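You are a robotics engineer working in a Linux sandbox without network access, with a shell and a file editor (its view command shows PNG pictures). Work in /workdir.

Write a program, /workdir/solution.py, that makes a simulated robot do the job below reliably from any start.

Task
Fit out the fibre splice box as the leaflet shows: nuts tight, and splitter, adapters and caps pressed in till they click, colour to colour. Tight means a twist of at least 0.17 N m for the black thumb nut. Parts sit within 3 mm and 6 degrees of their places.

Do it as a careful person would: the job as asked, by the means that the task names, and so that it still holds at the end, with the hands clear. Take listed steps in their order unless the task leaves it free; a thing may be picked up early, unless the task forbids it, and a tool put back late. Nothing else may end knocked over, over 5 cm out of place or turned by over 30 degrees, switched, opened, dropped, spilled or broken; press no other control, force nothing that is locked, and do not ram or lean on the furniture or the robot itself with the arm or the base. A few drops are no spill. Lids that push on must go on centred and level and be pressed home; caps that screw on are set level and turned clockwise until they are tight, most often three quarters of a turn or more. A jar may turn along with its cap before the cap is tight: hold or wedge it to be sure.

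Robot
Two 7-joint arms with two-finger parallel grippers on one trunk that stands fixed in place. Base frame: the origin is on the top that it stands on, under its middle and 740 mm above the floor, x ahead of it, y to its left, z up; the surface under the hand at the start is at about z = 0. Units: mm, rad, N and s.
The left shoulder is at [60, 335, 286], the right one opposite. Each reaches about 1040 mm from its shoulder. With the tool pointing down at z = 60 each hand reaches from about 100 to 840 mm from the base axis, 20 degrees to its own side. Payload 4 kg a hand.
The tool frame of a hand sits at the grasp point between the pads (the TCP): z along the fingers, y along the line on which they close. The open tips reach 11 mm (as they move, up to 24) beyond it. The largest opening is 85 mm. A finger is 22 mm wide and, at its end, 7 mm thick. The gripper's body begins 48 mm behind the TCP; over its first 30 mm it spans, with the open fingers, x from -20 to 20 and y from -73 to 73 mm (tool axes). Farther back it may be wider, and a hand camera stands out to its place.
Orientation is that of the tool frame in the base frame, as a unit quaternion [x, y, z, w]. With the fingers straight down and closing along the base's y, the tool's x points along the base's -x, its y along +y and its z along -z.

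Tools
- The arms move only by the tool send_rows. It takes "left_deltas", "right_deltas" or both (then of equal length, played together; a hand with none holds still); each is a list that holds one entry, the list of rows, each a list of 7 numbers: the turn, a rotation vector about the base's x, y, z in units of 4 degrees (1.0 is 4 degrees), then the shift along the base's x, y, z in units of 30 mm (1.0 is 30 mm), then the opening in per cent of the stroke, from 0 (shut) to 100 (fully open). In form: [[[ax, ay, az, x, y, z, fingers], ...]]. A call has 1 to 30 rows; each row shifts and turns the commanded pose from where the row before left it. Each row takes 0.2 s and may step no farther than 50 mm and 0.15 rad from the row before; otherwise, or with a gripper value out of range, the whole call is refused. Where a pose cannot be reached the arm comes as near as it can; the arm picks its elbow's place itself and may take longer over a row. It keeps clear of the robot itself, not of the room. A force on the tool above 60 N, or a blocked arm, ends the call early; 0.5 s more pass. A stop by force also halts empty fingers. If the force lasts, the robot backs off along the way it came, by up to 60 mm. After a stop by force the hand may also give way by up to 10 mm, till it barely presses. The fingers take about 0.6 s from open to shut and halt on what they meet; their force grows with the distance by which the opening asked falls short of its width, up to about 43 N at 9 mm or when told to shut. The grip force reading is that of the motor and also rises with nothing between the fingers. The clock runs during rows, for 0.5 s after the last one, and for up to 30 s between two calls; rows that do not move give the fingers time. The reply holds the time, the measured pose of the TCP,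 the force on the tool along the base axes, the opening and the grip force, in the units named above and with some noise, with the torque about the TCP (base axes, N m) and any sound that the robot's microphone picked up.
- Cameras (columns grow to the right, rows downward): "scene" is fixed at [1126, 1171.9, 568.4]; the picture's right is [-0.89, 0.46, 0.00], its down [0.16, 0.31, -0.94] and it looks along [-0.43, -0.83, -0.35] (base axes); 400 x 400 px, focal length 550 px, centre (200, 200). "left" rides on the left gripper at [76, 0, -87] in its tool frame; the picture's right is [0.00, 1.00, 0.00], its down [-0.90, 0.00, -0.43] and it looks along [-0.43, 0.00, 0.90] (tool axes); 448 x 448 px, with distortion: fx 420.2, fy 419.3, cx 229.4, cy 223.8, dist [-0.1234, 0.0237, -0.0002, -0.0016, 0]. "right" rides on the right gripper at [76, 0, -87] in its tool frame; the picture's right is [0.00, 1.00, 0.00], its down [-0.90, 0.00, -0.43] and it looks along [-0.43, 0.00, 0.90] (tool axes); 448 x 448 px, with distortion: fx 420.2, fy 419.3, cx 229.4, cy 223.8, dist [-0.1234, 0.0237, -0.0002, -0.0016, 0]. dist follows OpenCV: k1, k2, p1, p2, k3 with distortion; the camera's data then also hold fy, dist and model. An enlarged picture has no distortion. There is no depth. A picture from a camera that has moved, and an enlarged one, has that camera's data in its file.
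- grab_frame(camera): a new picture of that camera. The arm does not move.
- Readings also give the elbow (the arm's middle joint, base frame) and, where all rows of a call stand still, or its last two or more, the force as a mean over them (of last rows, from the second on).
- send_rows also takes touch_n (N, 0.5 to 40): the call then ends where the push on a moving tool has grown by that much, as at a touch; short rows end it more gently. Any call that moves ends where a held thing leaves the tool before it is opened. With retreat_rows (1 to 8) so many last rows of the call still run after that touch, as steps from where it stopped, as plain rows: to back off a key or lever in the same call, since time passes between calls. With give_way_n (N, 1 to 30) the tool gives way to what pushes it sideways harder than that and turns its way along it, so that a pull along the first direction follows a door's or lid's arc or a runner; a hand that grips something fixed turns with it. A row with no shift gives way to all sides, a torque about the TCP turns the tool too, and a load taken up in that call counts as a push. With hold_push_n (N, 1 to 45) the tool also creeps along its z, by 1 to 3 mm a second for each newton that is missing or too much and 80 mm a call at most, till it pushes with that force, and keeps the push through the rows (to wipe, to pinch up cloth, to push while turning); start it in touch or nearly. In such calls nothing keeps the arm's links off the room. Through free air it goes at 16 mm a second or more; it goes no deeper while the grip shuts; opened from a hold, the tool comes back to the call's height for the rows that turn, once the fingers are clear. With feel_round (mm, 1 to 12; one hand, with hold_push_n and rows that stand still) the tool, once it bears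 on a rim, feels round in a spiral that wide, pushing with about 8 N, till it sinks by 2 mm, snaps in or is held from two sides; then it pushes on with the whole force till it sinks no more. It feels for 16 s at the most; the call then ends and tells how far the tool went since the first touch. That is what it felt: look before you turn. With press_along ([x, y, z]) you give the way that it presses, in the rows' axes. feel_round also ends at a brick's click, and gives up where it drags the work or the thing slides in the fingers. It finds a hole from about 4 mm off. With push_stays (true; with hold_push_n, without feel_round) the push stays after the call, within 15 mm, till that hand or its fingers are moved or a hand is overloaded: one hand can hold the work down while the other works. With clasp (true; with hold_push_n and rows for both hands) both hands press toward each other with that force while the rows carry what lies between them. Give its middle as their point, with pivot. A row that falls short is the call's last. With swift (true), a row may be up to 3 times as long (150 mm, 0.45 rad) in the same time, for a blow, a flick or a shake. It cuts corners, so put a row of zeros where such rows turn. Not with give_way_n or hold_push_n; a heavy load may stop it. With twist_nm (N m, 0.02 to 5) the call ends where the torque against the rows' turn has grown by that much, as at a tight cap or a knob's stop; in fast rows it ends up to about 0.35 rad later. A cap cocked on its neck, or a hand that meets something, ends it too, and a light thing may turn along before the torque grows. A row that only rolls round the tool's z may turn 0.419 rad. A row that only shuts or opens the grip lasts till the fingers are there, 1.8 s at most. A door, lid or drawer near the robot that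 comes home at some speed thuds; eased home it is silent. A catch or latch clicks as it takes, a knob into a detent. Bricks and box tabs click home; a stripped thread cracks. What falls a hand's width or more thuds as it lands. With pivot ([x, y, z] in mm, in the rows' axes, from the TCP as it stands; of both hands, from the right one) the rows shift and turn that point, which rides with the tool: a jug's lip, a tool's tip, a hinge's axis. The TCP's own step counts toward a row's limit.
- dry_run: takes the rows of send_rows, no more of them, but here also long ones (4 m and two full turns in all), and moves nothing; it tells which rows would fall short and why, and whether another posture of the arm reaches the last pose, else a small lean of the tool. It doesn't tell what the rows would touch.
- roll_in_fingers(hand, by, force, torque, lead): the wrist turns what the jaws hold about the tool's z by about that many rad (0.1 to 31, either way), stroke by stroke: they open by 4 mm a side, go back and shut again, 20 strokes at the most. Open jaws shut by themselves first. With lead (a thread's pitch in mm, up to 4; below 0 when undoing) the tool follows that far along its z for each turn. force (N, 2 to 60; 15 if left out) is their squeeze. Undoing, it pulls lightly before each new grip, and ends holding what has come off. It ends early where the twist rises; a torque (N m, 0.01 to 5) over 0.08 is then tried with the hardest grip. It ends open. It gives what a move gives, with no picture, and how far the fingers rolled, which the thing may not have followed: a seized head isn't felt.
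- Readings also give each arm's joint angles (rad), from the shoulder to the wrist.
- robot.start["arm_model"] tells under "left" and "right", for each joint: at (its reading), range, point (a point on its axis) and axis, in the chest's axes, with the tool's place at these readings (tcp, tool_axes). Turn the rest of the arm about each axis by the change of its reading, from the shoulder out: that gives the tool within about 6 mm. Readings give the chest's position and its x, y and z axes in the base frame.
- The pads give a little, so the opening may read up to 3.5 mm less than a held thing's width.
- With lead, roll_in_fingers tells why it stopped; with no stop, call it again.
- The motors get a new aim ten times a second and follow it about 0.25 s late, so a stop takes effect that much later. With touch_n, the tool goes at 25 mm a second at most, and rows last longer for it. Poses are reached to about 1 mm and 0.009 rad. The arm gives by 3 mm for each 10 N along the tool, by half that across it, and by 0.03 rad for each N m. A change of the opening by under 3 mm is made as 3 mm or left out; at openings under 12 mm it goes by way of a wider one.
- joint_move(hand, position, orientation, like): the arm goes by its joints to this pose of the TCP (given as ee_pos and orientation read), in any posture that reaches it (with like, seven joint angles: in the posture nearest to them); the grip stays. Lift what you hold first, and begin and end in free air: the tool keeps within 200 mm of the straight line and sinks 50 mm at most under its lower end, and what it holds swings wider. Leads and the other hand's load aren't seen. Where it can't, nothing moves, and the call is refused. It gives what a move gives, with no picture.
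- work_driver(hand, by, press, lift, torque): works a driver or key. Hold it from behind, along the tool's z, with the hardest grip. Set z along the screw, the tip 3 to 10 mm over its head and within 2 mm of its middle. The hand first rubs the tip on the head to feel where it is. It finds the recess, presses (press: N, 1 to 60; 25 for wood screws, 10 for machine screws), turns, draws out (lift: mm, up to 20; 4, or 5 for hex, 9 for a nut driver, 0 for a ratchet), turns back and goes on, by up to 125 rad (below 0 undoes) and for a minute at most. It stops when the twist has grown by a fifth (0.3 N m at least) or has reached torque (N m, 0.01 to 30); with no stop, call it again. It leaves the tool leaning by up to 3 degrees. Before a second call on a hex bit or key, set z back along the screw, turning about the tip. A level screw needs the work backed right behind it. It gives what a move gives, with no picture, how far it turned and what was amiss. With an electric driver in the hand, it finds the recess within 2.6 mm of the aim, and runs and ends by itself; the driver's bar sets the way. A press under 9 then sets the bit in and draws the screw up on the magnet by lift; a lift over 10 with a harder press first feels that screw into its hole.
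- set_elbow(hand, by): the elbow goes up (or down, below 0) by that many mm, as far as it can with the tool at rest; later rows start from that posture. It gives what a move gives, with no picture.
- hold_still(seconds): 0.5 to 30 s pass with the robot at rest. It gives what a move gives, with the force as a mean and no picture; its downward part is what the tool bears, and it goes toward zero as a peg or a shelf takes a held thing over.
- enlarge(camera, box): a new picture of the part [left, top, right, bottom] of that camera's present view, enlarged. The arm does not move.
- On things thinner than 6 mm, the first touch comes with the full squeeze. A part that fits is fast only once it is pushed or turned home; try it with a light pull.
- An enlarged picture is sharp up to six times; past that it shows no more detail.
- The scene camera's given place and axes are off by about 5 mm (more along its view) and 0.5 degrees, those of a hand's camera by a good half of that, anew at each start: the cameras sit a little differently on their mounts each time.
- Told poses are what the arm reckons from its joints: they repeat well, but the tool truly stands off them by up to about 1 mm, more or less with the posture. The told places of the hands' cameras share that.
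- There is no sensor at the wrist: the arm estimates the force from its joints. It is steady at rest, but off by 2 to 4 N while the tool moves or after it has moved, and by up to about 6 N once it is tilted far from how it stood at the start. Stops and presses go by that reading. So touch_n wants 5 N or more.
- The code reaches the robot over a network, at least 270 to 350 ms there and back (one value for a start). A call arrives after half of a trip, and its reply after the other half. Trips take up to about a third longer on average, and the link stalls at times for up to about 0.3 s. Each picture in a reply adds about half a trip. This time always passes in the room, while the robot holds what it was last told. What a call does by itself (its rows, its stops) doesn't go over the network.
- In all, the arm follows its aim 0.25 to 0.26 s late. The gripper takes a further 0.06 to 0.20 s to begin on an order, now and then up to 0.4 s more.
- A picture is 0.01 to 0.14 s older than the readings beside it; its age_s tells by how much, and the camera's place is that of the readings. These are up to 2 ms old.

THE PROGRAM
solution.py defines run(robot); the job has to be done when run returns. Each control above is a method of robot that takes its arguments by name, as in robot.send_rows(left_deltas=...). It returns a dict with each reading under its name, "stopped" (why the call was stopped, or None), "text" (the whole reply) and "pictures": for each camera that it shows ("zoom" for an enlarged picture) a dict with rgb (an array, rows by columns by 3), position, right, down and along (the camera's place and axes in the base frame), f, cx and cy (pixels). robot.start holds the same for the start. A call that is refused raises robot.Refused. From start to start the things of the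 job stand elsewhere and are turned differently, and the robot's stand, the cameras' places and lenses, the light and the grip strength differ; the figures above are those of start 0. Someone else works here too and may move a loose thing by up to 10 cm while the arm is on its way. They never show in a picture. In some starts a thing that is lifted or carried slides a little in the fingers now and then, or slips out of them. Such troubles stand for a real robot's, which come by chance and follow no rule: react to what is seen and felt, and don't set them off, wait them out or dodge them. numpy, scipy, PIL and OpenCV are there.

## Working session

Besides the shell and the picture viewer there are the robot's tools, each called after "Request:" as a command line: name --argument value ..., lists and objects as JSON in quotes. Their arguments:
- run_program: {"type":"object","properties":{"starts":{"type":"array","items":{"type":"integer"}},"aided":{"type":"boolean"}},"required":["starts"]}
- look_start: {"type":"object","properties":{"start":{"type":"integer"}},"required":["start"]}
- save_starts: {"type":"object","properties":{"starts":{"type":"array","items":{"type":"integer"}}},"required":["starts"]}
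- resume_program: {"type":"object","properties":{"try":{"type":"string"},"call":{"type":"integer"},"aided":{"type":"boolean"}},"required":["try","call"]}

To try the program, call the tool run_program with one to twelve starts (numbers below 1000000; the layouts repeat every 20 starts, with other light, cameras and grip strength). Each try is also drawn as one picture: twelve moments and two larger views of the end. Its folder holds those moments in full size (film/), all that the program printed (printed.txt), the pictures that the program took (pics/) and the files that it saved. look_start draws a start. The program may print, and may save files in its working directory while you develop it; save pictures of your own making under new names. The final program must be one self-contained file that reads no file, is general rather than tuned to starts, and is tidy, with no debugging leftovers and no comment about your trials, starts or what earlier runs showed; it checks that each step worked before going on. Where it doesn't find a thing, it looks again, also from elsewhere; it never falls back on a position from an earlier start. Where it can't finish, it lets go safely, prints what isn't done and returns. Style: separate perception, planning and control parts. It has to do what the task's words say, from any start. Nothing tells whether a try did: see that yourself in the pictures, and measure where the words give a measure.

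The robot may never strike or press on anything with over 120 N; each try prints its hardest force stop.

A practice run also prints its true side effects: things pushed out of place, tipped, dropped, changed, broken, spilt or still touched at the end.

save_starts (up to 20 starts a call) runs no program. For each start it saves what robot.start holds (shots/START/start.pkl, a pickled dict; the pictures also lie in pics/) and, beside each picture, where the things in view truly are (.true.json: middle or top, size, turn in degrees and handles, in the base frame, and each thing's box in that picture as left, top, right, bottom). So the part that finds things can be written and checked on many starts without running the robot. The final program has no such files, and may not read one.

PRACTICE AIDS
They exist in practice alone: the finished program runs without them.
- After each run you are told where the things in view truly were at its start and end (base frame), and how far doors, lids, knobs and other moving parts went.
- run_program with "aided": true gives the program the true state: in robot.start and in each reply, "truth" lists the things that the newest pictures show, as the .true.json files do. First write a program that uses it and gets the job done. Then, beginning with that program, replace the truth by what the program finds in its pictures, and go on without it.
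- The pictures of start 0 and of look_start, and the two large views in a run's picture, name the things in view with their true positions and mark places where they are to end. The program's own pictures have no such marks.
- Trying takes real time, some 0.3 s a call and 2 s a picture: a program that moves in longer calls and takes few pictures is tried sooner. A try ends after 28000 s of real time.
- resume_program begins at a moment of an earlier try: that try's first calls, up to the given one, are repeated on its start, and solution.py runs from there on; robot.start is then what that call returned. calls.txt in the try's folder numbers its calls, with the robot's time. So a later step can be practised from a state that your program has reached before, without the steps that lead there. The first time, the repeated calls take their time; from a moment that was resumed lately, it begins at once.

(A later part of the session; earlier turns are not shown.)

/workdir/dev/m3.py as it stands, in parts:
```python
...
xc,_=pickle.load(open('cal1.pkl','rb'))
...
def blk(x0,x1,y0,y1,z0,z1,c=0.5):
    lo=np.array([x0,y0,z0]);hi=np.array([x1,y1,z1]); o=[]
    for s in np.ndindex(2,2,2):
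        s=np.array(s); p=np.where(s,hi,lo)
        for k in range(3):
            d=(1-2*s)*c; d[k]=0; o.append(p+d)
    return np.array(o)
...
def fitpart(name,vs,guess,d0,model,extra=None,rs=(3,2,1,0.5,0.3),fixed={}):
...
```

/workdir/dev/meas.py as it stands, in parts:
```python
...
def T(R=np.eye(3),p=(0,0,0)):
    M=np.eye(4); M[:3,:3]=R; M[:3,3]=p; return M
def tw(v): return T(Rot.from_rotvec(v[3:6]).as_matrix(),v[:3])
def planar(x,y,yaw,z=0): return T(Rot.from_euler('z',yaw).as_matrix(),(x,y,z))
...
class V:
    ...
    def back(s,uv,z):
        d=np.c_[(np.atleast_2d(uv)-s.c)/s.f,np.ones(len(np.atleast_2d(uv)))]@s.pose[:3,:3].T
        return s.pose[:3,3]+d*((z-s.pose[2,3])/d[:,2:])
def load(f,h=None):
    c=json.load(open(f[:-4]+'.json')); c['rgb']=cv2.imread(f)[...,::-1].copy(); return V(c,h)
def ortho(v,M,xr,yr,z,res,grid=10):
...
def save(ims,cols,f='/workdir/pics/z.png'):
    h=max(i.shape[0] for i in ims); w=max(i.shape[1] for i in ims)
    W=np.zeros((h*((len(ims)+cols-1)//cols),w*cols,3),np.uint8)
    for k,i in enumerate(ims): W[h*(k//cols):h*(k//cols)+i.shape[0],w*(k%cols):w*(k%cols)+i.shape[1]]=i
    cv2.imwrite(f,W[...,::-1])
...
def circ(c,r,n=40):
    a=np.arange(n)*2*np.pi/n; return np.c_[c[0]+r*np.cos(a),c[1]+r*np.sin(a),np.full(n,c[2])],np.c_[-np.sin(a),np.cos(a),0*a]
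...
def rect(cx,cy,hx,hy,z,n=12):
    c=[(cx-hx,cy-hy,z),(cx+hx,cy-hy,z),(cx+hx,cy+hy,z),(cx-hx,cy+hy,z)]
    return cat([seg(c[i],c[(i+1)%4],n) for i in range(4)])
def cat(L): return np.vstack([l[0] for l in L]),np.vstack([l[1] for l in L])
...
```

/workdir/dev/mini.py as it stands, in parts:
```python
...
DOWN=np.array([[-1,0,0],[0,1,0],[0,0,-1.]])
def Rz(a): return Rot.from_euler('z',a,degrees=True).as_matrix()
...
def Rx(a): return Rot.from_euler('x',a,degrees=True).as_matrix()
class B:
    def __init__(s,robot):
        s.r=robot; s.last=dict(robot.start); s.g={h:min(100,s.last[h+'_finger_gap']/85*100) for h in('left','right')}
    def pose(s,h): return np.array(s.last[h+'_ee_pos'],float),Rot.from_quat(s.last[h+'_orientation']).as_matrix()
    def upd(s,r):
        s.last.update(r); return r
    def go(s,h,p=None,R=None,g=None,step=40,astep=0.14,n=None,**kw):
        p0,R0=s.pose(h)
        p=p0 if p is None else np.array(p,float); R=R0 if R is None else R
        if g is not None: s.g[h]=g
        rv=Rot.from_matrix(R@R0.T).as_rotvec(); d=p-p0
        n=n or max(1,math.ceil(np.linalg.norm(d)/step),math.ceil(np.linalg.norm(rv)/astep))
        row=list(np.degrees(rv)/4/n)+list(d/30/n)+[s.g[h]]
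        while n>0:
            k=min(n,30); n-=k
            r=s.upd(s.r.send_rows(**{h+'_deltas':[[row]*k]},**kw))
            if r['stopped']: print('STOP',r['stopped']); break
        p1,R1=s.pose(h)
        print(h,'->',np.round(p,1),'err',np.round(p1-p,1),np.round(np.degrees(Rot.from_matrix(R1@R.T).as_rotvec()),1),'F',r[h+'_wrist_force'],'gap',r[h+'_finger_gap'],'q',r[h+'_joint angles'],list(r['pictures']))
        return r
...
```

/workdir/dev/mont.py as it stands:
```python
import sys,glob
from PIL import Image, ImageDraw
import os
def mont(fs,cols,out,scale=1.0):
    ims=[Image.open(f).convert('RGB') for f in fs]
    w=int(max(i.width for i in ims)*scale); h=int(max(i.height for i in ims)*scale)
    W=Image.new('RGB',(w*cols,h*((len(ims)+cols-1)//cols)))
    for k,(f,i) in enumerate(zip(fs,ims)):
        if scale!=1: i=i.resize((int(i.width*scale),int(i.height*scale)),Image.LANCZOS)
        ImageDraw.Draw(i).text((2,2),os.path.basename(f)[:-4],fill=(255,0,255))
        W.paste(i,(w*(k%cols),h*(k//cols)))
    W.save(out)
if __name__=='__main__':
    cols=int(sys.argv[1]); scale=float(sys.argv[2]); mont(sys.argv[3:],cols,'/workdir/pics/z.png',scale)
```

View /workdir/pics/z.png

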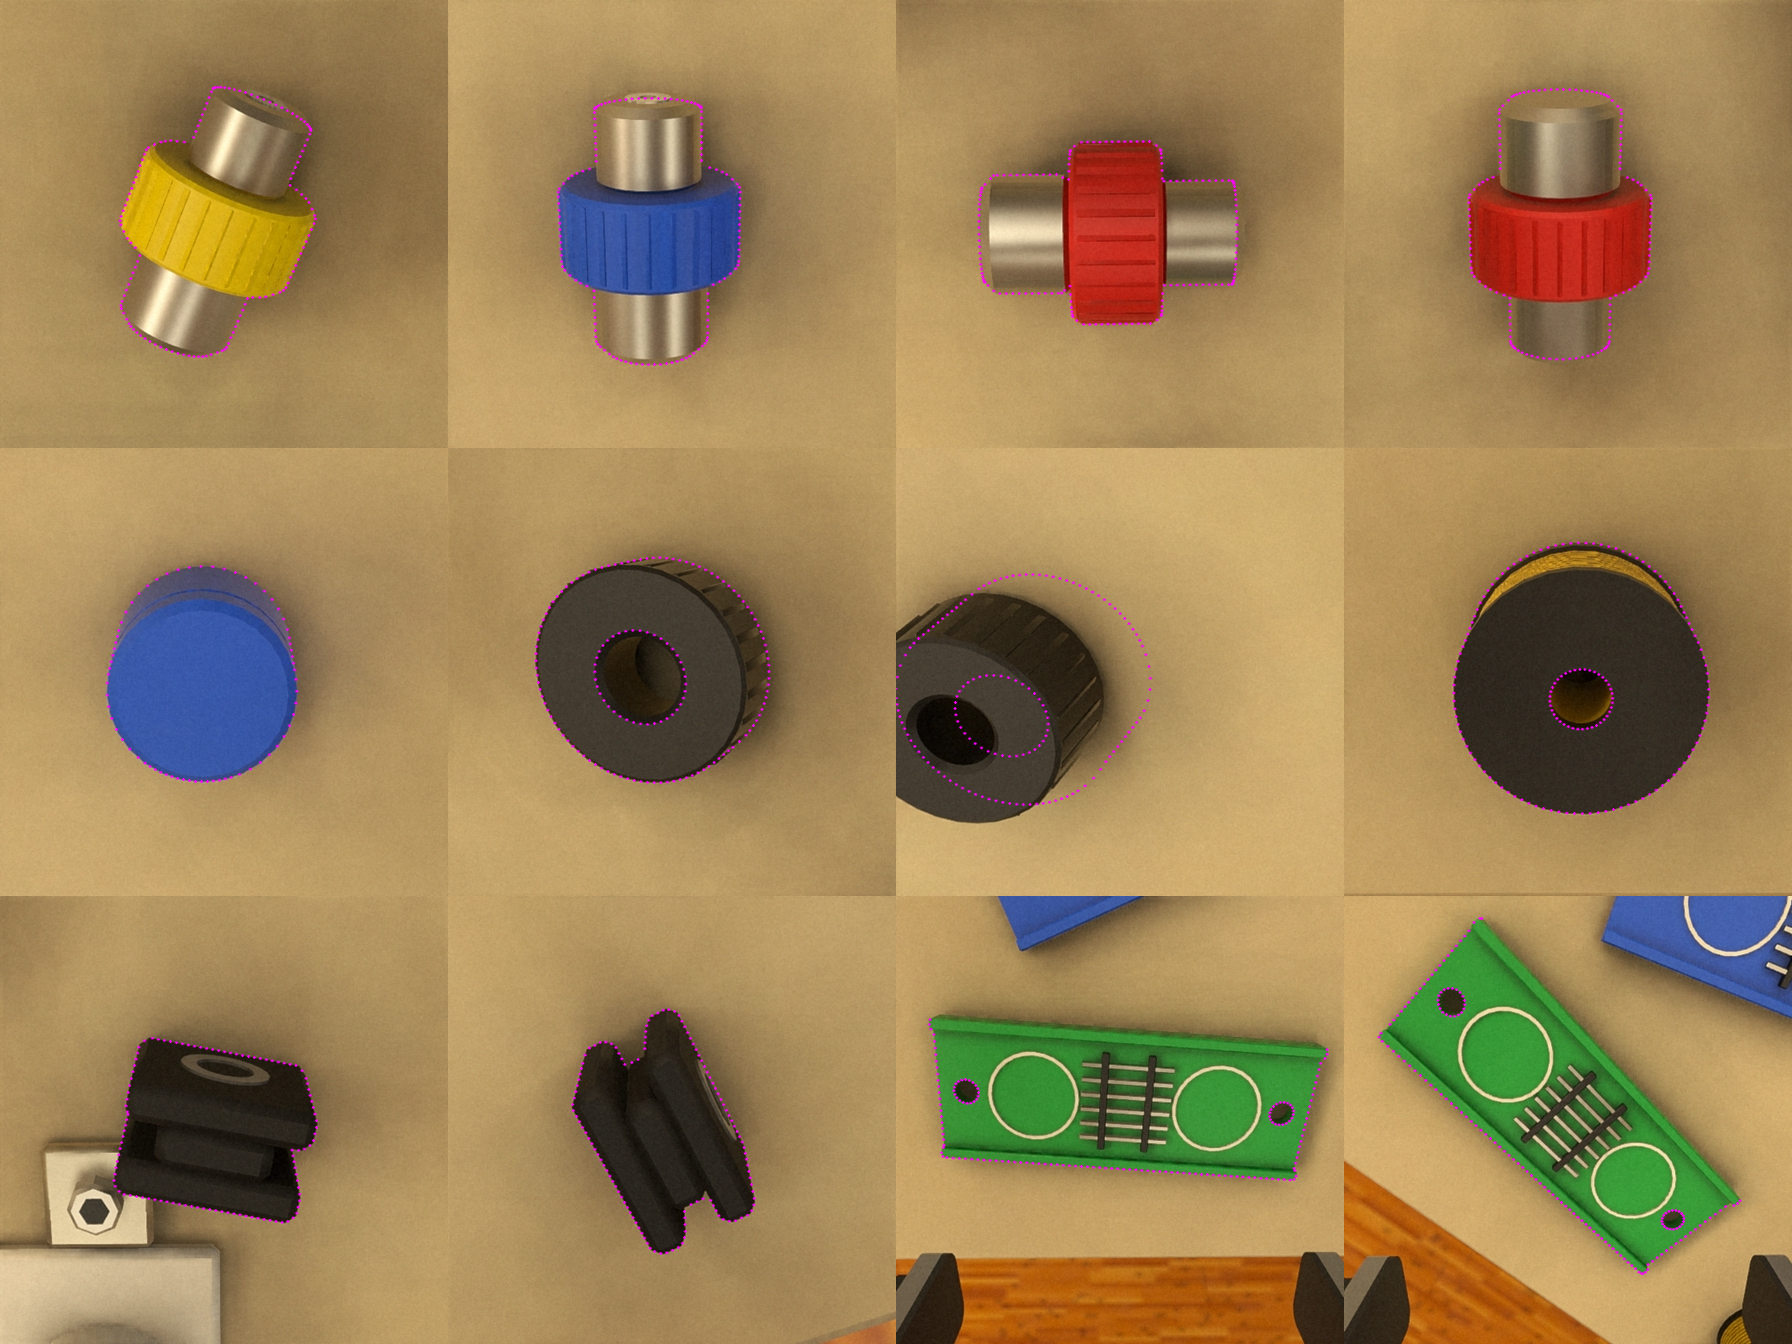

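```bash
cd /workdir; sed -i "s/^        print(h,'->'/        if s.v: print(h,'->'/; s/s.r=robot;/s.r=robot; s.v=0;/" dev/mini.py; cat dev/mini.py > solution.py; cat >> solution.py <<'E'
import pickle
def run(robot):
    b=B(robot); out=[]
    def snap(h,boxes=([0,0,448,448],)):
        b.upd(robot.hold_still(seconds=0.7))
        for bx in boxes:
            r=robot.enlarge(camera=h,box=bx); out.append((h,dict(b.last,pictures=None),r['pictures']['zoom']))
    L='left'
    b.go(L,[500,450,60],Rz(30)@DOWN)
    for g in (100,80,66,45,28,16,0):
        b.go(L,[520,440,40],g=g); b.go(L,n=4)
        r=b.go(L,[520,440,0],touch_n=6,n=20); p=r['left_ee_pos']
        r=b.upd(robot.hold_still(seconds=1.0)); print(g,p,r['left_ee_pos'],r['left_wrist_force'],r['left_finger_gap'])
    print(b.last['text'])
    b.go(L,[480,300,200],DOWN,g=100)
    b.go('right',[480,-100,200],Rz(-90)@DOWN)
    b.go('right',[480,-50,230],Rx(60)@Rz(-90)@DOWN@Rz(180)@Rz(180)) 
    b.go('right',[480,-50,230],Rx(90)@Rz(-90)@DOWN) 
    b.go('right',[480,0,300],Rx(90)@Rz(-90)@DOWN,g=100)
    b.go(L,[480,200,150],DOWN,g=100); snap('right')
    b.go(L,[480,200,150],Rz(90)@DOWN,g=100); snap('right')
    b.go(L,g=66,n=4); snap('right'); snap(L)
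    b.go(L,g=30,n=4); snap('right'); snap(L)
    b.go(L,[480,300,250],Rz(90)@DOWN,g=100)
    b.v=1
    b.go('right',[480,-100,250],Rx(45)@Rz(-90)@DOWN,g=30)
    b.go(L,[480,100,250],Rx(-45)@Rz(90)@DOWN,g=30)
    b.go('right',[480,-40,200]); b.go(L,[480,40,200])
    for d in (30,22):
        b.go('right',[480,-d,200]); r=b.go(L,[480,d,200]); print(r['text'][-300:])
    snap(L); snap('right')
    b.go(L,[480,200,250]);b.go('right',[480,-200,250])
    b.v=0
    b.go(L,[480,200,250],Rz(90)@DOWN); b.go('right',[480,-350,300],Rz(-90)@DOWN)
    b.go(L,[400,100,420],Rz(180)@DOWN); snap(L)
    b.go(L,[300,250,420],Rz(180)@DOWN); snap(L)
    b.go(L,[300,0,420],Rz(180)@DOWN); snap(L)
    b.go(L,[400,400,300],Rz(90)@DOWN)
    b.go('right',[300,-200,420],Rz(-180)@DOWN); snap('right')
    pickle.dump(out,open('views.pkl','wb'))
E
```

```text
(no output)
```

Request:
run_program --starts '[0]'

```text
start 0: the program ran to its end; ended at 142 s after 80 calls; force stops 0; side effects: none; picture: runs/007_start0/film.png
truly, at the start (base frame, mm): splice box base middle [490.0, -20.0, 35.0], turned 90.0 degrees; cable grommet middle [373.0, 197.0, 13.0], turned 169.0 degrees; cable grommet middle [431.0, 420.0, 13.0], turned 7.0 degrees; slack fibre drum middle [653.0, -170.0, 13.0], turned -154.0 degrees; blue splice cassette middle [517.0, -301.0, 6.0], turned 111.0 degrees; orange splice cassette middle [343.0, -122.0, 6.0], turned 99.0 degrees; green splice cassette middle [626.0, -324.0, 6.0], turned 85.0 degrees; cassette cover middle [360.0, -374.0, 9.0], turned -25.0 degrees; blue bulkhead adapter middle [622.0, 415.0, 12.0], turned 14.0 degrees; blue sealing cap middle [506.0, 360.0, 9.0], turned -39.0 degrees; green bulkhead adapter middle [686.0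, 60.0, 12.0], turned 21.0 degrees; green sealing cap middle [433.0, 307.0, 9.0], turned -123.0 degrees; red bulkhead adapter middle [628.0, 73.0, 12.0], turned -105.0 degrees; red sealing cap middle [630.0, -44.0, 9.0], turned -126.0 degrees; yellow bulkhead adapter middle [336.0, 95.0, 12.0], turned -22.0 degrees; yellow sealing cap middle [600.0, 240.0, 9.0], turned 81.0 degrees
truly, at the end (base frame, mm): splice box base middle [490.0, -20.0, 35.0], turned 90.0 degrees; cable grommet middle [373.0, 197.0, 13.0], turned 169.0 degrees; cable grommet middle [431.0, 420.0, 13.0], turned 7.0 degrees; slack fibre drum middle [653.0, -170.0, 13.0], turned -154.0 degrees; blue splice cassette middle [517.0, -301.0, 6.0], turned 111.0 degrees; orange splice cassette middle [343.0, -122.0, 6.0], turned 99.0 degrees; green splice cassette middle [626.0, -324.0, 6.0], turned 85.0 degrees; cassette cover middle [360.0, -374.0, 9.0], turned -25.0 degrees; blue bulkhead adapter middle [622.0, 415.0, 12.0], turned 14.0 degrees; blue sealing cap middle [506.0, 360.0, 9.0], turned -39.0 degrees; green bulkhead adapter middle [686.0, 60.0, 12.0], turned 21.0 degrees; green sealing cap middle [433.0, 307.0, 9.0], turned -123.0 degrees; red bulkhead adapter middle [628.0, 73.0, 12.0], turned -105.0 degrees; red sealing cap middle [630.0, -44.0, 9.0], turned -126.0 degrees; yellow bulkhead adapter middle [336.0, 95.0, 12.0], turned -22.0 degrees; yellow sealing cap middle [600.0, 240.0, 9.0], turned 81.0 degrees
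273.1]
right_orientation: [0.0, 1.0, 0.0, 0.001]
right_wrist_force: [0.0, 0.5, 0.1]
right_mean force: [-0.01, 0.5, 0.08]
right_torque: [-0.07, 0.01, 0.01]
right_finger_gap: 85.2
right_grip_force: 0.0
right_joint angles: [-0.424, 0.59, -1.108, 1.499, 0.532, 1.381, 2.424]
right_elbow: [264.9, -432.0, 639.0]
chest position: [-0.0, -0.2, 285.8]
chest axes: [[1.0, 0.0, 0.0], [0.0, 1.0, 0.0], [0.0, 0.0, 1.0]]
right -> [ 480. -100.  250.] err [ 0.8 -0.6  0.4] [0.1 0.1 0.2] F [1.5, 0.2, -1.5] gap 26.0 q [-0.695, 0.764, -1.187, 1.791, -0.082, 0.754, 1.353] []
left -> [480. 100. 250.] err [ 1.4 -0.2  0.3] [ 0.2 -0.3 -0.1] F [0.7, 0.0, 2.6] gap 25.6 q [-0.215, 0.461, -0.337, 1.81, -0.787, 0.983, 1.974] []
right -> [480. -40. 200.] err [-0.6  0.6 -0.5] [-0.   0.1  0.1] F [0.0, 0.3, -1.2] gap 26.0 q [-0.494, 0.833, -1.089, 1.836, -0.052, 0.552, 1.306] []
left -> [480.  40. 200.] err [-0.4 -0.2 -0.3] [ 0.   0.1 -0.1] F [1.7, -0.2, 1.6] gap 25.6 q [-0.086, 0.562, -0.363, 1.857, -0.88, 0.78, 2.021] []
right -> [480. -30. 200.] err [ 0.   0.4 -0.5] [-0.1  0.1 -0. ] F [1.3, -0.7, -2.1] gap 26.0 q [-0.468, 0.829, -1.082, 1.831, -0.054, 0.536, 1.292] []
left -> [480.  30. 200.] err [-0.2  0.  -0.6] [-0.   0.1  0.1] F [0.2, -0.6, 1.6] gap 25.6 q [-0.066, 0.565, -0.368, 1.852, -0.883, 0.763, 2.005] []
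 26.0
right_grip_force: 0.1
right_joint angles: [-0.468, 0.829, -1.082, 1.833, -0.054, 0.536, 1.292]
right_elbow: [330.0, -476.0, 574.1]
left joints allow a turn about the tool's z of: [2.793, -5.236]
chest position: [-0.0, -0.2, 285.8]
chest axes: [[1.0, 0.0, 0.0], [0.0, 1.0, 0.0], [0.0, 0.0, 1.0]]
right -> [480. -22. 200.] err [ 0.2  0.1 -0.2] [-0.   0.1 -0.1] F [1.1, -1.6, -1.2] gap 26.0 q [-0.445, 0.829, -1.075, 1.826, -0.054, 0.529, 1.279] []
left -> [480.  22. 200.] err [ 0.5  1.6 -0.9] [ 0.1 -0.   0.2] F [0.8, 2.7, 0.8] gap 25.6 q [-0.051, 0.569, -0.37, 1.848, -0.885, 0.75, 1.993] []
: 26.0
right_grip_force: 0.2
right_joint angles: [-0.45, 0.827, -1.075, 1.826, -0.054, 0.531, 1.281]
right_elbow: [332.0, -470.9, 575.0]
left joints allow a turn about the tool's z of: [2.793, -5.236]
chest position: [-0.0, -0.2, 285.8]
chest axes: [[1.0, 0.0, 0.0], [0.0, 1.0, 0.0], [0.0, 0.0, 1.0]]
left -> [480. 200. 250.] err [-0.5 -0.6  0.7] [-0.1 -0.2 -0.1] F [1.1, 0.8, 1.1] gap 25.6 q [-0.412, 0.466, -0.284, 1.791, -0.723, 1.15, 2.114] []
right -> [ 480. -200.  250.] err [-0.6  0.3  0. ] [ 0.1 -0.2 -0.1] F [2.0, -0.5, -2.5] gap 26.0 q [-0.929, 0.806, -1.229, 1.766, -0.04, 0.922, 1.475] []
```

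```bash
cd /workdir; head -24 runs/007_start0/printed.txt | cut -c1-200; python3 dev/mont.py 4 1 runs/007_start0/pics/*zoom.png
```

```text
STOP stopped in row 18 (left hand): the force on the tool changed by as much as was asked; the commanded pose now lies on the row's line, as far along as the tool got
100 [519.3, 440.5, 10.7] [519.4, 440.4, 10.7] [0.9, 0.3, 0.4] 85.2
STOP stopped in row 15 (left hand): the force on the tool changed by as much as was asked; the commanded pose now lies on the row's line, as far along as the tool got
80 [520.2, 439.8, 16.7] [520.2, 439.8, 16.7] [0.0, 0.4, 1.0] 68.4
STOP stopped in row 12 (left hand): the force on the tool changed by as much as was asked; the commanded pose now lies on the row's line, as far along as the tool got
66 [520.1, 439.2, 19.6] [520.3, 439.2, 19.5] [0.7, 0.2, 3.1] 56.4
STOP stopped in row 12 (left hand): the force on the tool changed by as much as was asked; the commanded pose now lies on the row's line, as far along as the tool got
45 [519.5, 440.7, 22.5] [519.6, 440.8, 22.5] [0.6, -0.6, 1.4] 38.4
STOP stopped in row 11 (left hand): the force on the tool changed by as much as was asked; the commanded pose now lies on the row's line, as far along as the tool got
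28 [519.9, 440.0, 23.8] [520.1, 440.0, 23.8] [1.5, -0.3, 0.5] 23.2
STOP stopped in row 10 (left hand): the force on the tool changed by as much as was asked; the commanded pose now lies on the row's line, as far along as the tool got
16 [519.9, 440.2, 24.1] [520.1, 440.3, 24.1] [2.1, 0.2, 1.5] 13.2
STOP stopped in row 10 (left hand): the force on the tool changed by as much as was asked; the commanded pose now lies on the row's line, as far along as the tool got
0 [519.6, 439.6, 23.6] [519.8, 439.6, 23.6] [1.3, -0.8, 1.4] 0.0
clock: 61.0
left_ee_pos: [519.8, 439.6, 23.6]
left_orientation: [-0.258, 0.966, -0.001, 0.0]
left_wrist_force: [1.3, -0.8, 1.4]
left_mean force: [1.16, -0.9, 1.43]
left_torque: [-0.06, 0.26, -0.04]
left_finger_gap: 0.0
left_grip_force: 31.2
left_joint angles: [-0.393, 0.784, -0.239, 1.754, 0.281, 0.637, 2.615]
left_elbow: [330.9, 448.1, 585.1]
```

View /workdir/pics/z.png

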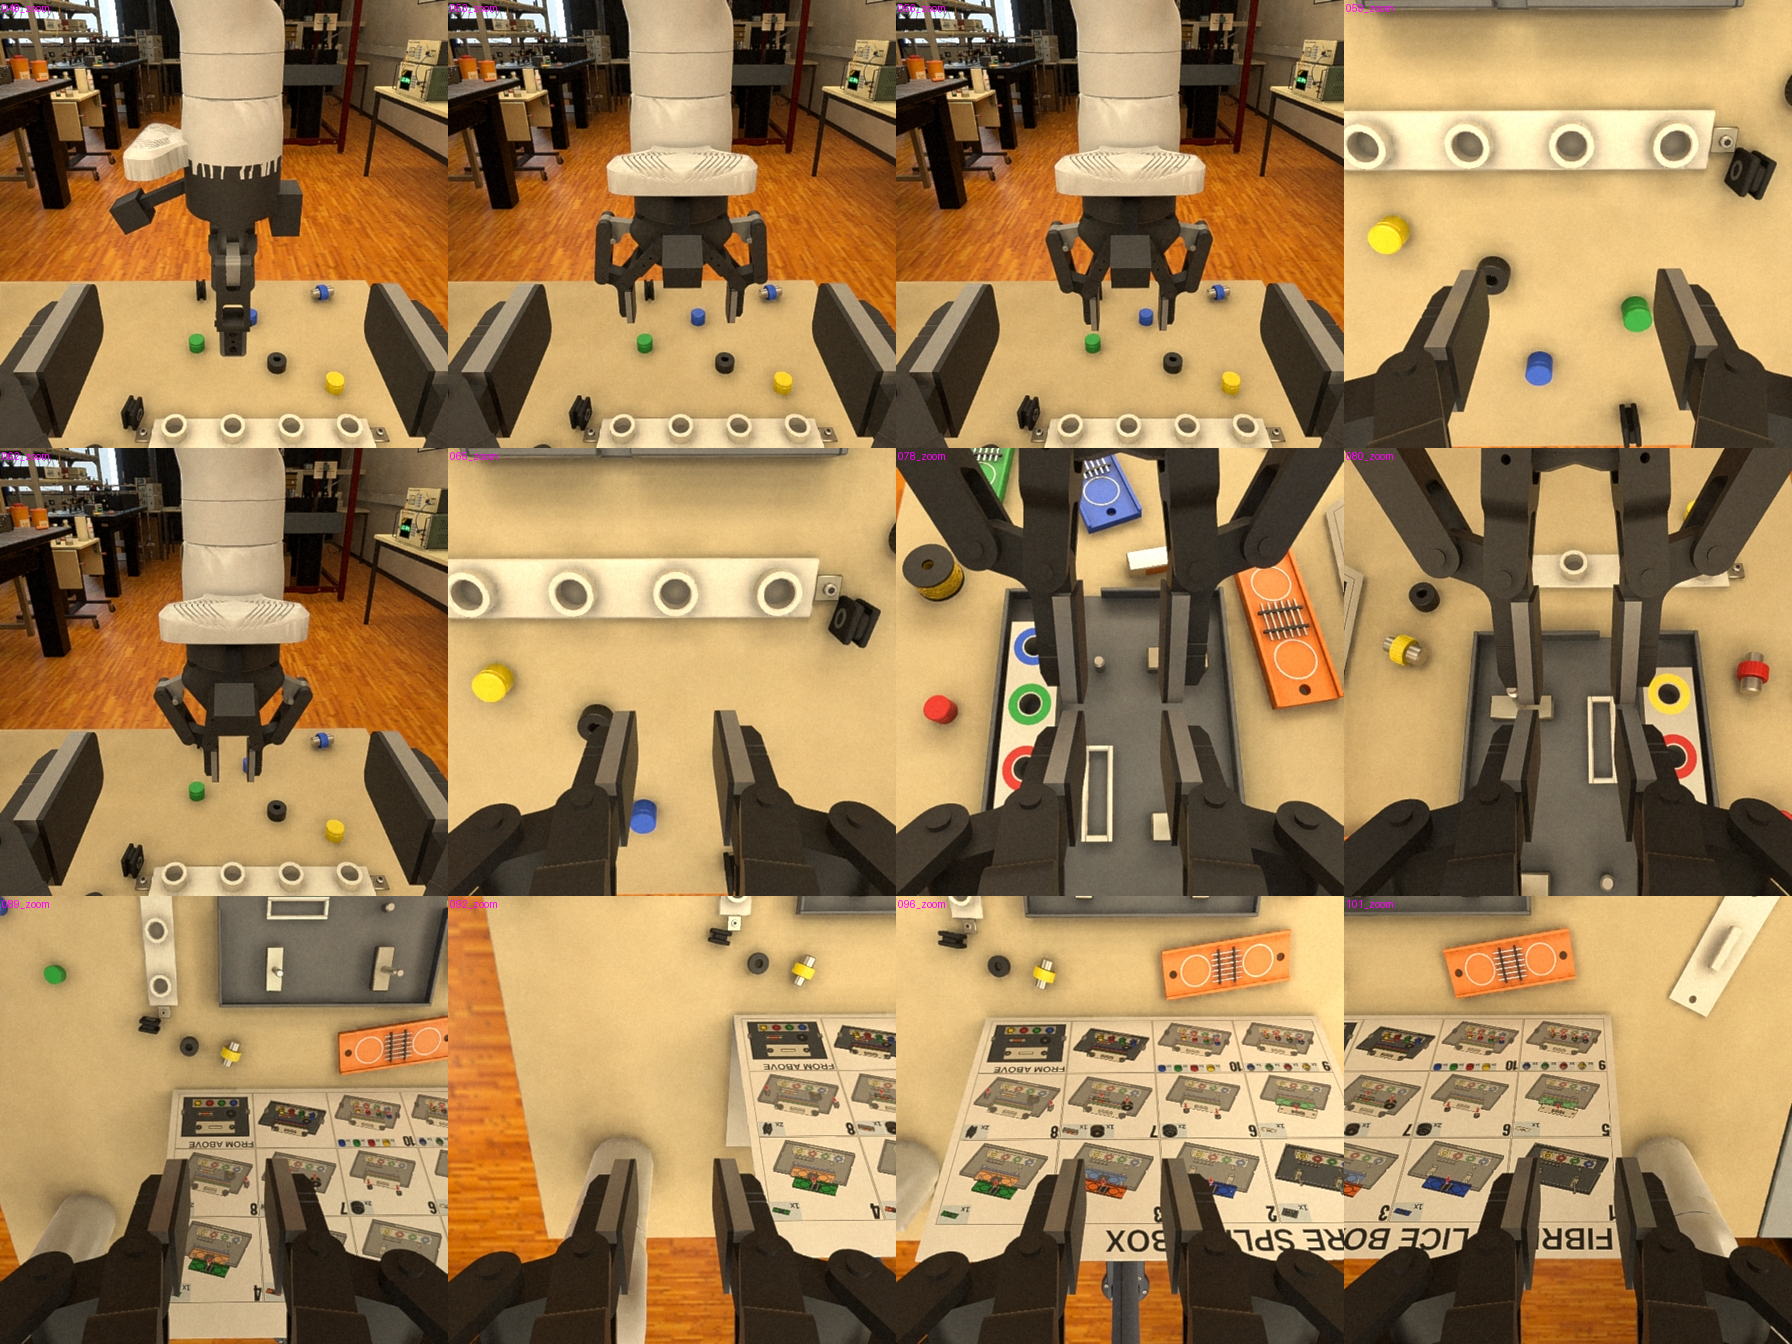

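```bash
cd /workdir/dev; cat > m4.py <<'E'
from meas import *
from m3 import *
D=pickle.load(open('../runs/007_start0/views.pkl','rb'))
Vs=[V(c,h) for h,s,c in D]
for v in Vs: v.pose=v.told@tw(xc[0:6] if v.h=='left' else xc[6:12])
def tool(i,h): s=D[i][1]; return T(Rot.from_quat(s[h+'_orientation']).as_matrix(),s[h+'_ee_pos'])
XZ=T(np.array([[1,0,0],[0,0,-1],[0,1,0]]).T@np.eye(3)); YZ=T(np.array([[0,1,0],[0,0,-1],[1,0,0]]).T)
ims=[ortho(Vs[0],tool(0,'left')@XZ,(-120,120),(-30,190),0,0.45)]+[ortho(Vs[i],tool(i,'left')@YZ,(-90,90),(-30,190),0,0.45) for i in (1,4)]
ims+=[ortho(Vs[6],tool(6,'right')@YZ,(-60,60),(-30,70),11,0.22)]
W=np.hstack([np.pad(i,((0,500-i.shape[0]),(0,0),(0,0))) for i in ims]); save([W],1)
# board: corners by triangulation
def tri(obs):
    A=0;b=0
    for i,uv in obs:
        v=Vs[i]; d=v.back(uv,0)[0]-v.pose[:3,3]; d/=np.linalg.norm(d); M=np.eye(3)-np.outer(d,d); A=A+M; b=b+M@v.pose[:3,3]
    return np.linalg.solve(A,b)
print('foot L',tri([(8,(173,194)),(9,(286,119)),(10,(88,121))]),'foot R',tri([(10,(417,119)),(11,(267,121))]))
print('top L',tri([(8,(167,442)),(10,(18,365))]),'top R',Vs[11].back((276,360),250))
print('table',Vs[9].back([(44,0),(92,342),(140,342)],0),Vs[11].back([(447,200),(410,340)],0))
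ims=fitpart('cover',[L(63,'right')],[(360,-374,-25)],dict(l=75,w=28,t=4,hx=64,hr=4.8,gl=25,gw=6,gh=18),lambda d:[blk(-d['l'],d['l'],-d['w'],d['w'],0,d['t'],.1)],lambda d:cat([circ([s*d['hx'],0,d['t']],d['hr'],20) for s in(-1,1)]+[rect(0,0,d['gl']-1,d['gw']-1,d['gh'])]))
print(L(48,'right').back([(108,148),(202,128),(248,388),(168,400)],14))
B=planar(490+xc[12],-20+xc[13],np.pi/2+xc[14])
D2=pickle.load(open('../runs/006_start0/views.pkl','rb')); cams=pickle.load(open('cal1.pkl','rb'))[1]
def V2(i): v=V(D2[i][2]); v.pose=cams[i]; return v
ims+=[ortho(V2(31),B,(-145,-100),(-40,5),20,0.1,5),ortho(V2(31),B,(-145,-100),(-40,5),4,0.1,5),ortho(V2(32),B,(-185,-125),(20,80),14,0.135,5)]
ims+=[ortho(Vs[5],T(),(380,620),(100,260),4,0.53), ortho(Vs[5],T(),(380,620),(100,260),16,0.53)]
save(ims,3,'/workdir/pics/z2.png')
E
time python3 m4.py
```

```text
foot L [283.338 174.229  10.251] foot R [ 278.793 -246.077   -5.239]
top L [159.184 155.205 287.63 ] top R [[ 118.606 -238.173  250.   ]]
table [[415.677 454.9     0.   ]
 [-86.883 480.178   0.   ]
 [-87.914 399.216   0.   ]] [[ 167.742 -502.353    0.   ]
 [ -87.064 -500.565    0.   ]]
med res [0.07]
cover [[ 360.624 -372.688  -25.298]] {'l': 76.03, 'w': 28.28, 't': 1.31, 'hx': 64.91, 'hr': 4.9, 'gl': 24.93, 'gw': 5.6, 'gh': 16.01}
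[[ 421.942 -199.823   14.   ]
 [ 418.135 -181.113   14.   ]
 [ 475.977 -171.564   14.   ]
 [ 478.998 -189.826   14.   ]]
real	0m1.088s
user	0m0.982s
sys	0m0.209s
```

View /workdir/pics/z.png

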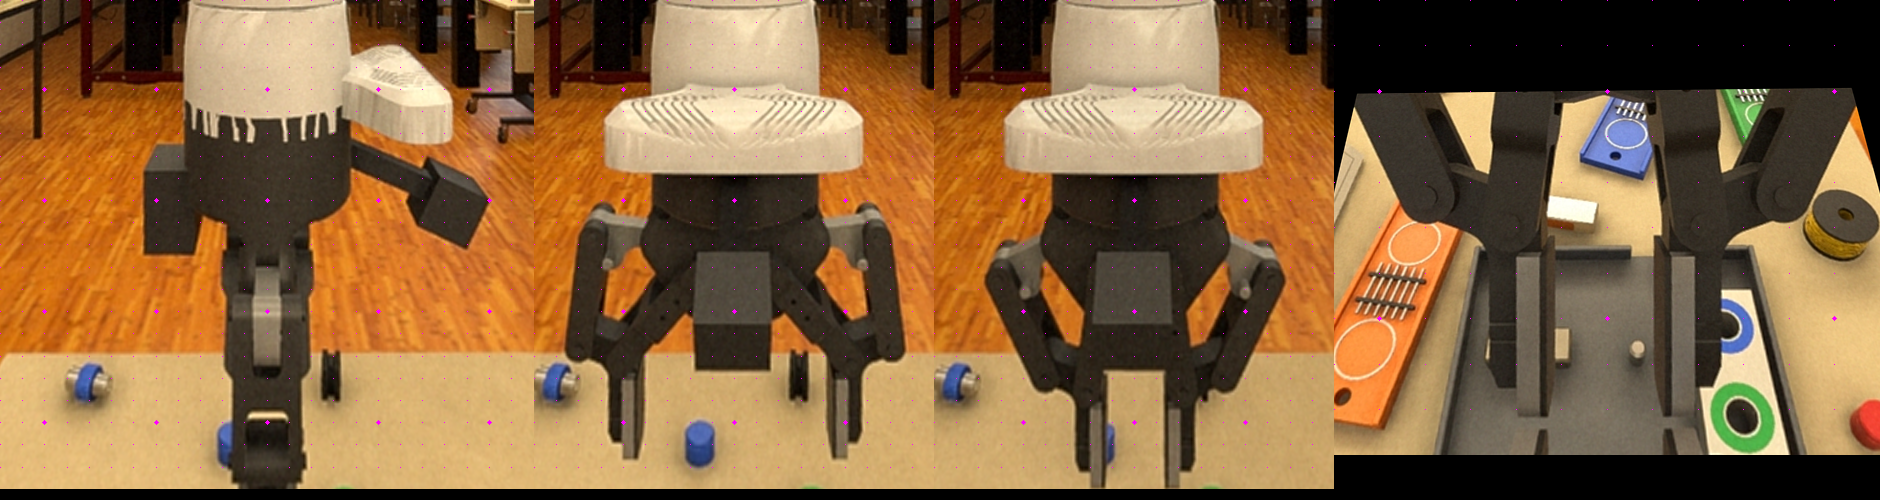

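View /workdir/pics/z2.png

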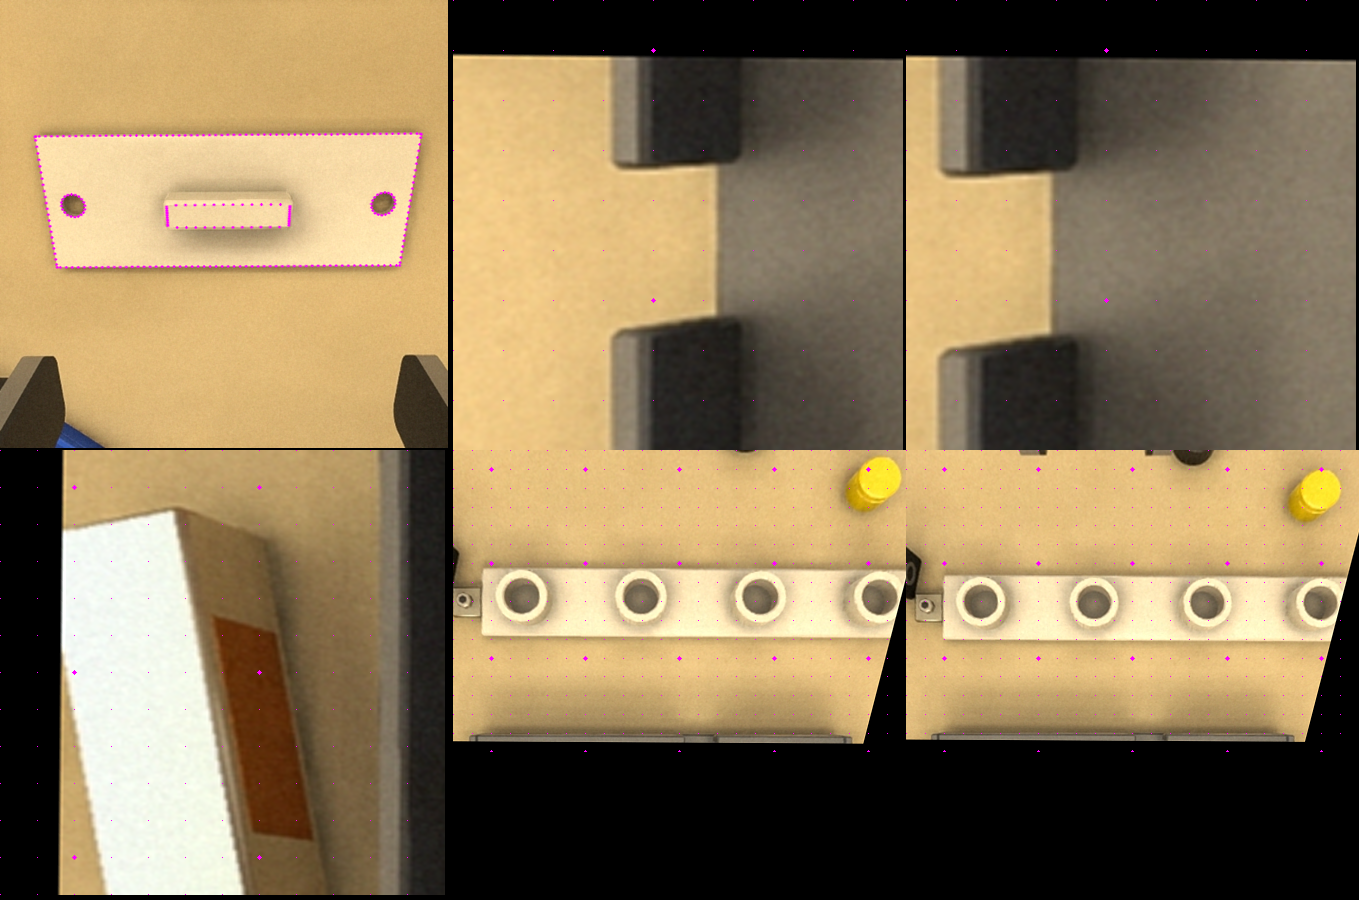

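```bash
mkdir -p /workdir/src; cd /workdir
cat > src/00_head.py <<'E'
"""Fits out the fibre splice box as its leaflet shows, with two arms and their hand cameras.

The file has five parts: geometry, shapes, perception, planning and control. `run` is at its end.
Lengths are in mm, and poses are 4 x 4 matrices in the base frame unless a name says otherwise.
"""
import itertools
import math
from dataclasses import dataclass, field
from functools import cached_property, lru_cache

import cv2
import numpy as np
from scipy.spatial import ConvexHull
from scipy.spatial.transform import Rotation

HANDS = ("left", "right")


# ======================================================================================
# Geometry
# ======================================================================================

def frame(rotation=None, origin=(0, 0, 0)):
    pose = np.eye(4)
    if rotation is not None:
        pose[:3, :3] = rotation
    pose[:3, 3] = origin
    return pose


def shift(x, y, z):
    return frame(origin=(x, y, z))


def turn(axis, degrees):
    return frame(Rotation.from_euler(axis, degrees, degrees=True).as_matrix())


def twist(vector):
    """The pose for a shift (first three numbers) and a rotation vector (last three)."""
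    return frame(cv2.Rodrigues(np.array(vector[3:], float))[0], vector[:3])


def untwist(pose):
    return np.r_[pose[:3, 3], Rotation.from_matrix(pose[:3, :3]).as_rotvec()]


def inverse(pose):
    return frame(pose[:3, :3].T, -pose[:3, :3].T @ pose[:3, 3])


def apply(pose, points):
    return np.asarray(points, float) @ pose[:3, :3].T + pose[:3, 3]


def unit(vectors):
    return vectors / np.maximum(np.linalg.norm(vectors, axis=-1, keepdims=True), 1e-9)


def heading(vector):
    return math.degrees(math.atan2(vector[1], vector[0]))


def angle_between(a, b):
    return math.degrees(math.acos(np.clip(np.dot(unit(np.asarray(a, float)), unit(np.asarray(b, float))), -1, 1)))


def distance(a, b):
    return float(np.linalg.norm(a[:3, 3] - b[:3, 3]))


def raised(pose, height):
    return shift(0, 0, height) @ pose


def at_height(pose, height):
    return raised(pose, height - pose[2, 3])


def fingers_down(x, y, z, yaw):
    """The tool pose with the fingers straight down and the camera looking towards `yaw`."""
    return shift(x, y, z) @ turn("z", yaw) @ turn("y", 180)


E
cat > dev/tmp_motion.py <<'E'
class Kinematics:
    WRIST = 309.5
    def __init__(self, start, hand):
        model = start["arm_model"][hand]
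        chest = frame(np.array(start["chest axes"]).T, start["chest position"])
        self.zero = np.array(model["at"])
        self.limits = np.array(model["range"])
        self.points = apply(chest, model["point"])
        self.axes = unit(np.array(model["axis"]) @ chest[:3, :3].T)
        self.tool = chest @ frame(Rotation.from_matrix(np.array(model["tool_axes"]).T).as_matrix(), model["tcp"])
        self.shoulder = self.points[1]

    def forward(self, joints):
        """The tool's pose and the Jacobian at these joint angles."""
        pose, points, axes = np.eye(4), [], []
        for point, axis, angle in zip(self.points, self.axes, joints - self.zero):
            points.append(apply(pose, point))
            axes.append(pose[:3, :3] @ axis)
            rotation = cv2.Rodrigues(axis * angle)[0]
            pose = pose @ frame(rotation, point - rotation @ point)
        pose = pose @ self.tool
        return pose, np.c_[np.cross(axes, pose[:3, 3] - points), axes].T

    def solve(self, pose):
        """Joint angles with the elbow up for a tool pose, or None."""
        wrist = apply(pose, (0, 0, -self.WRIST)) - self.shoulder
        if not 255 < np.linalg.norm(wrist) < 722:
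            return None
        joints = np.array([math.atan2(wrist[1], wrist[0]) * self.axes[0][2], 0.5, 0, 1.6, 0, 1.0, 0])
        free, scale = [0, 1, 3, 4, 5, 6], np.array([1, 1, 1, 300, 300, 300])
        seed = self.forward(joints)[0]
        side = seed[:3, :3].T @ pose[:3, 0]
        joints[6] = math.atan2(side[1], side[0]) * np.sign(self.axes[6] @ self.tool[:3, 2])
        for _ in range(30):
            now, jacobian = self.forward(joints)
            error = np.r_[pose[:3, 3] - now[:3, 3], Rotation.from_matrix(pose[:3, :3] @ now[:3, :3].T).as_rotvec()] * scale
            if np.linalg.norm(error) < 1:
                joints[6] = (joints[6] + math.pi) % (2 * math.pi) - math.pi
                return joints
            a = jacobian[:, free] * scale[:, None]
            step = np.linalg.solve(a.T @ a + 100 * np.eye(6), a.T @ error)
            joints[free] += step / max(1, np.abs(step).max() / 0.4)
        return None

class Arm:
    def __init__(self, robot, hand):
        self.robot, self.hand, self.reply, self.kin = robot, hand, robot.start, Kinematics(robot.start, hand)
    @property
    def pose(self): return frame(Rotation.from_quat(self.reply[self.hand+"_orientation"]).as_matrix(), self.reply[self.hand+"_ee_pos"])
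    @property
    def joints(self): return np.array(self.reply[self.hand+"_joint angles"])
    def go(self, goal):
        q0,q1=self.joints,self.kin.solve(goal); a=self.pose
        if q1 is None: print('no ik',goal[:3,3]); return
        q1[6]=np.clip(q1[6],-3.05,3.05)
        Rs=Rotation.from_matrix([self.kin.forward(q0+(q1-q0)*t)[0][:3,:3] for t in np.linspace(0,1,9)])
        yaw=np.unwrap([math.atan2(*R[1::-1,0]) for R in Rs.as_matrix()]); d=yaw[-1]-yaw[0]
        dd=np.radians(heading(goal[:3,0])-heading(a[:3,0])); dd+=2*np.pi*round((d-dd)/2/np.pi)
        dp=goal[:3,3]-a[:3,3]; n=max(2,math.ceil(abs(dd)/0.14),math.ceil(np.linalg.norm(dp)/45))
        rows=[[0,0,np.degrees(dd)/4/n,*(dp/30/n),100]]*n+[[0,0,0,0,0,0,100]]*3
        for k in range(0,len(rows),30): self.reply=self.robot.send_rows(**{self.hand+'_deltas':[rows[k:k+30]]})
        e=untwist(inverse(goal)@self.pose)
        print(self.hand,np.round(goal[:3,3]),'err',e[:3].round(1),np.degrees(e[3:]).round(1),self.joints,q1.round(2),self.reply['stopped'],file=LOG)
import pickle
def run(robot):
    global LOG; LOG=open('log.txt','w')
    arms={h:Arm(robot,h) for h in HANDS}; out=[]
    box=robot.start['truth'][0]
    def snap(h,tag):
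        out.append((h,tag,robot.enlarge(camera=h,box=[0,0,448,448])['pictures']['zoom']))
    for h,s in (('right',-1),('left',1)):
        arms[h].go(at_height(arms[h].pose,340))
    arms['right'].go(fingers_down(400,-400,340,-90))
    for h,s in (('left',1),('right',-1)):
        for x,y,yaw in ((330,30,90),(600,30,90),(600,300,90),(330,300,90),(250,150,180)):
            arms[h].go(fingers_down(x,s*y,340,s*yaw)); snap(h,'survey')
        for yaw,z in ((240,190),(150,150),(60,190)):
            arms[h].go(fingers_down(box['centre'][0],box['centre'][1],z if yaw!=240 else 300,s*yaw))
            if yaw==240: arms[h].go(at_height(arms[h].pose,z))
            snap(h,'cal')
        arms[h].go(fingers_down(430,s*400,300,s*90))
    pickle.dump(out,open('views.pkl','wb')); LOG.close()
E
cat src/00_head.py dev/tmp_motion.py > solution.py
```

```text
(no output)
```

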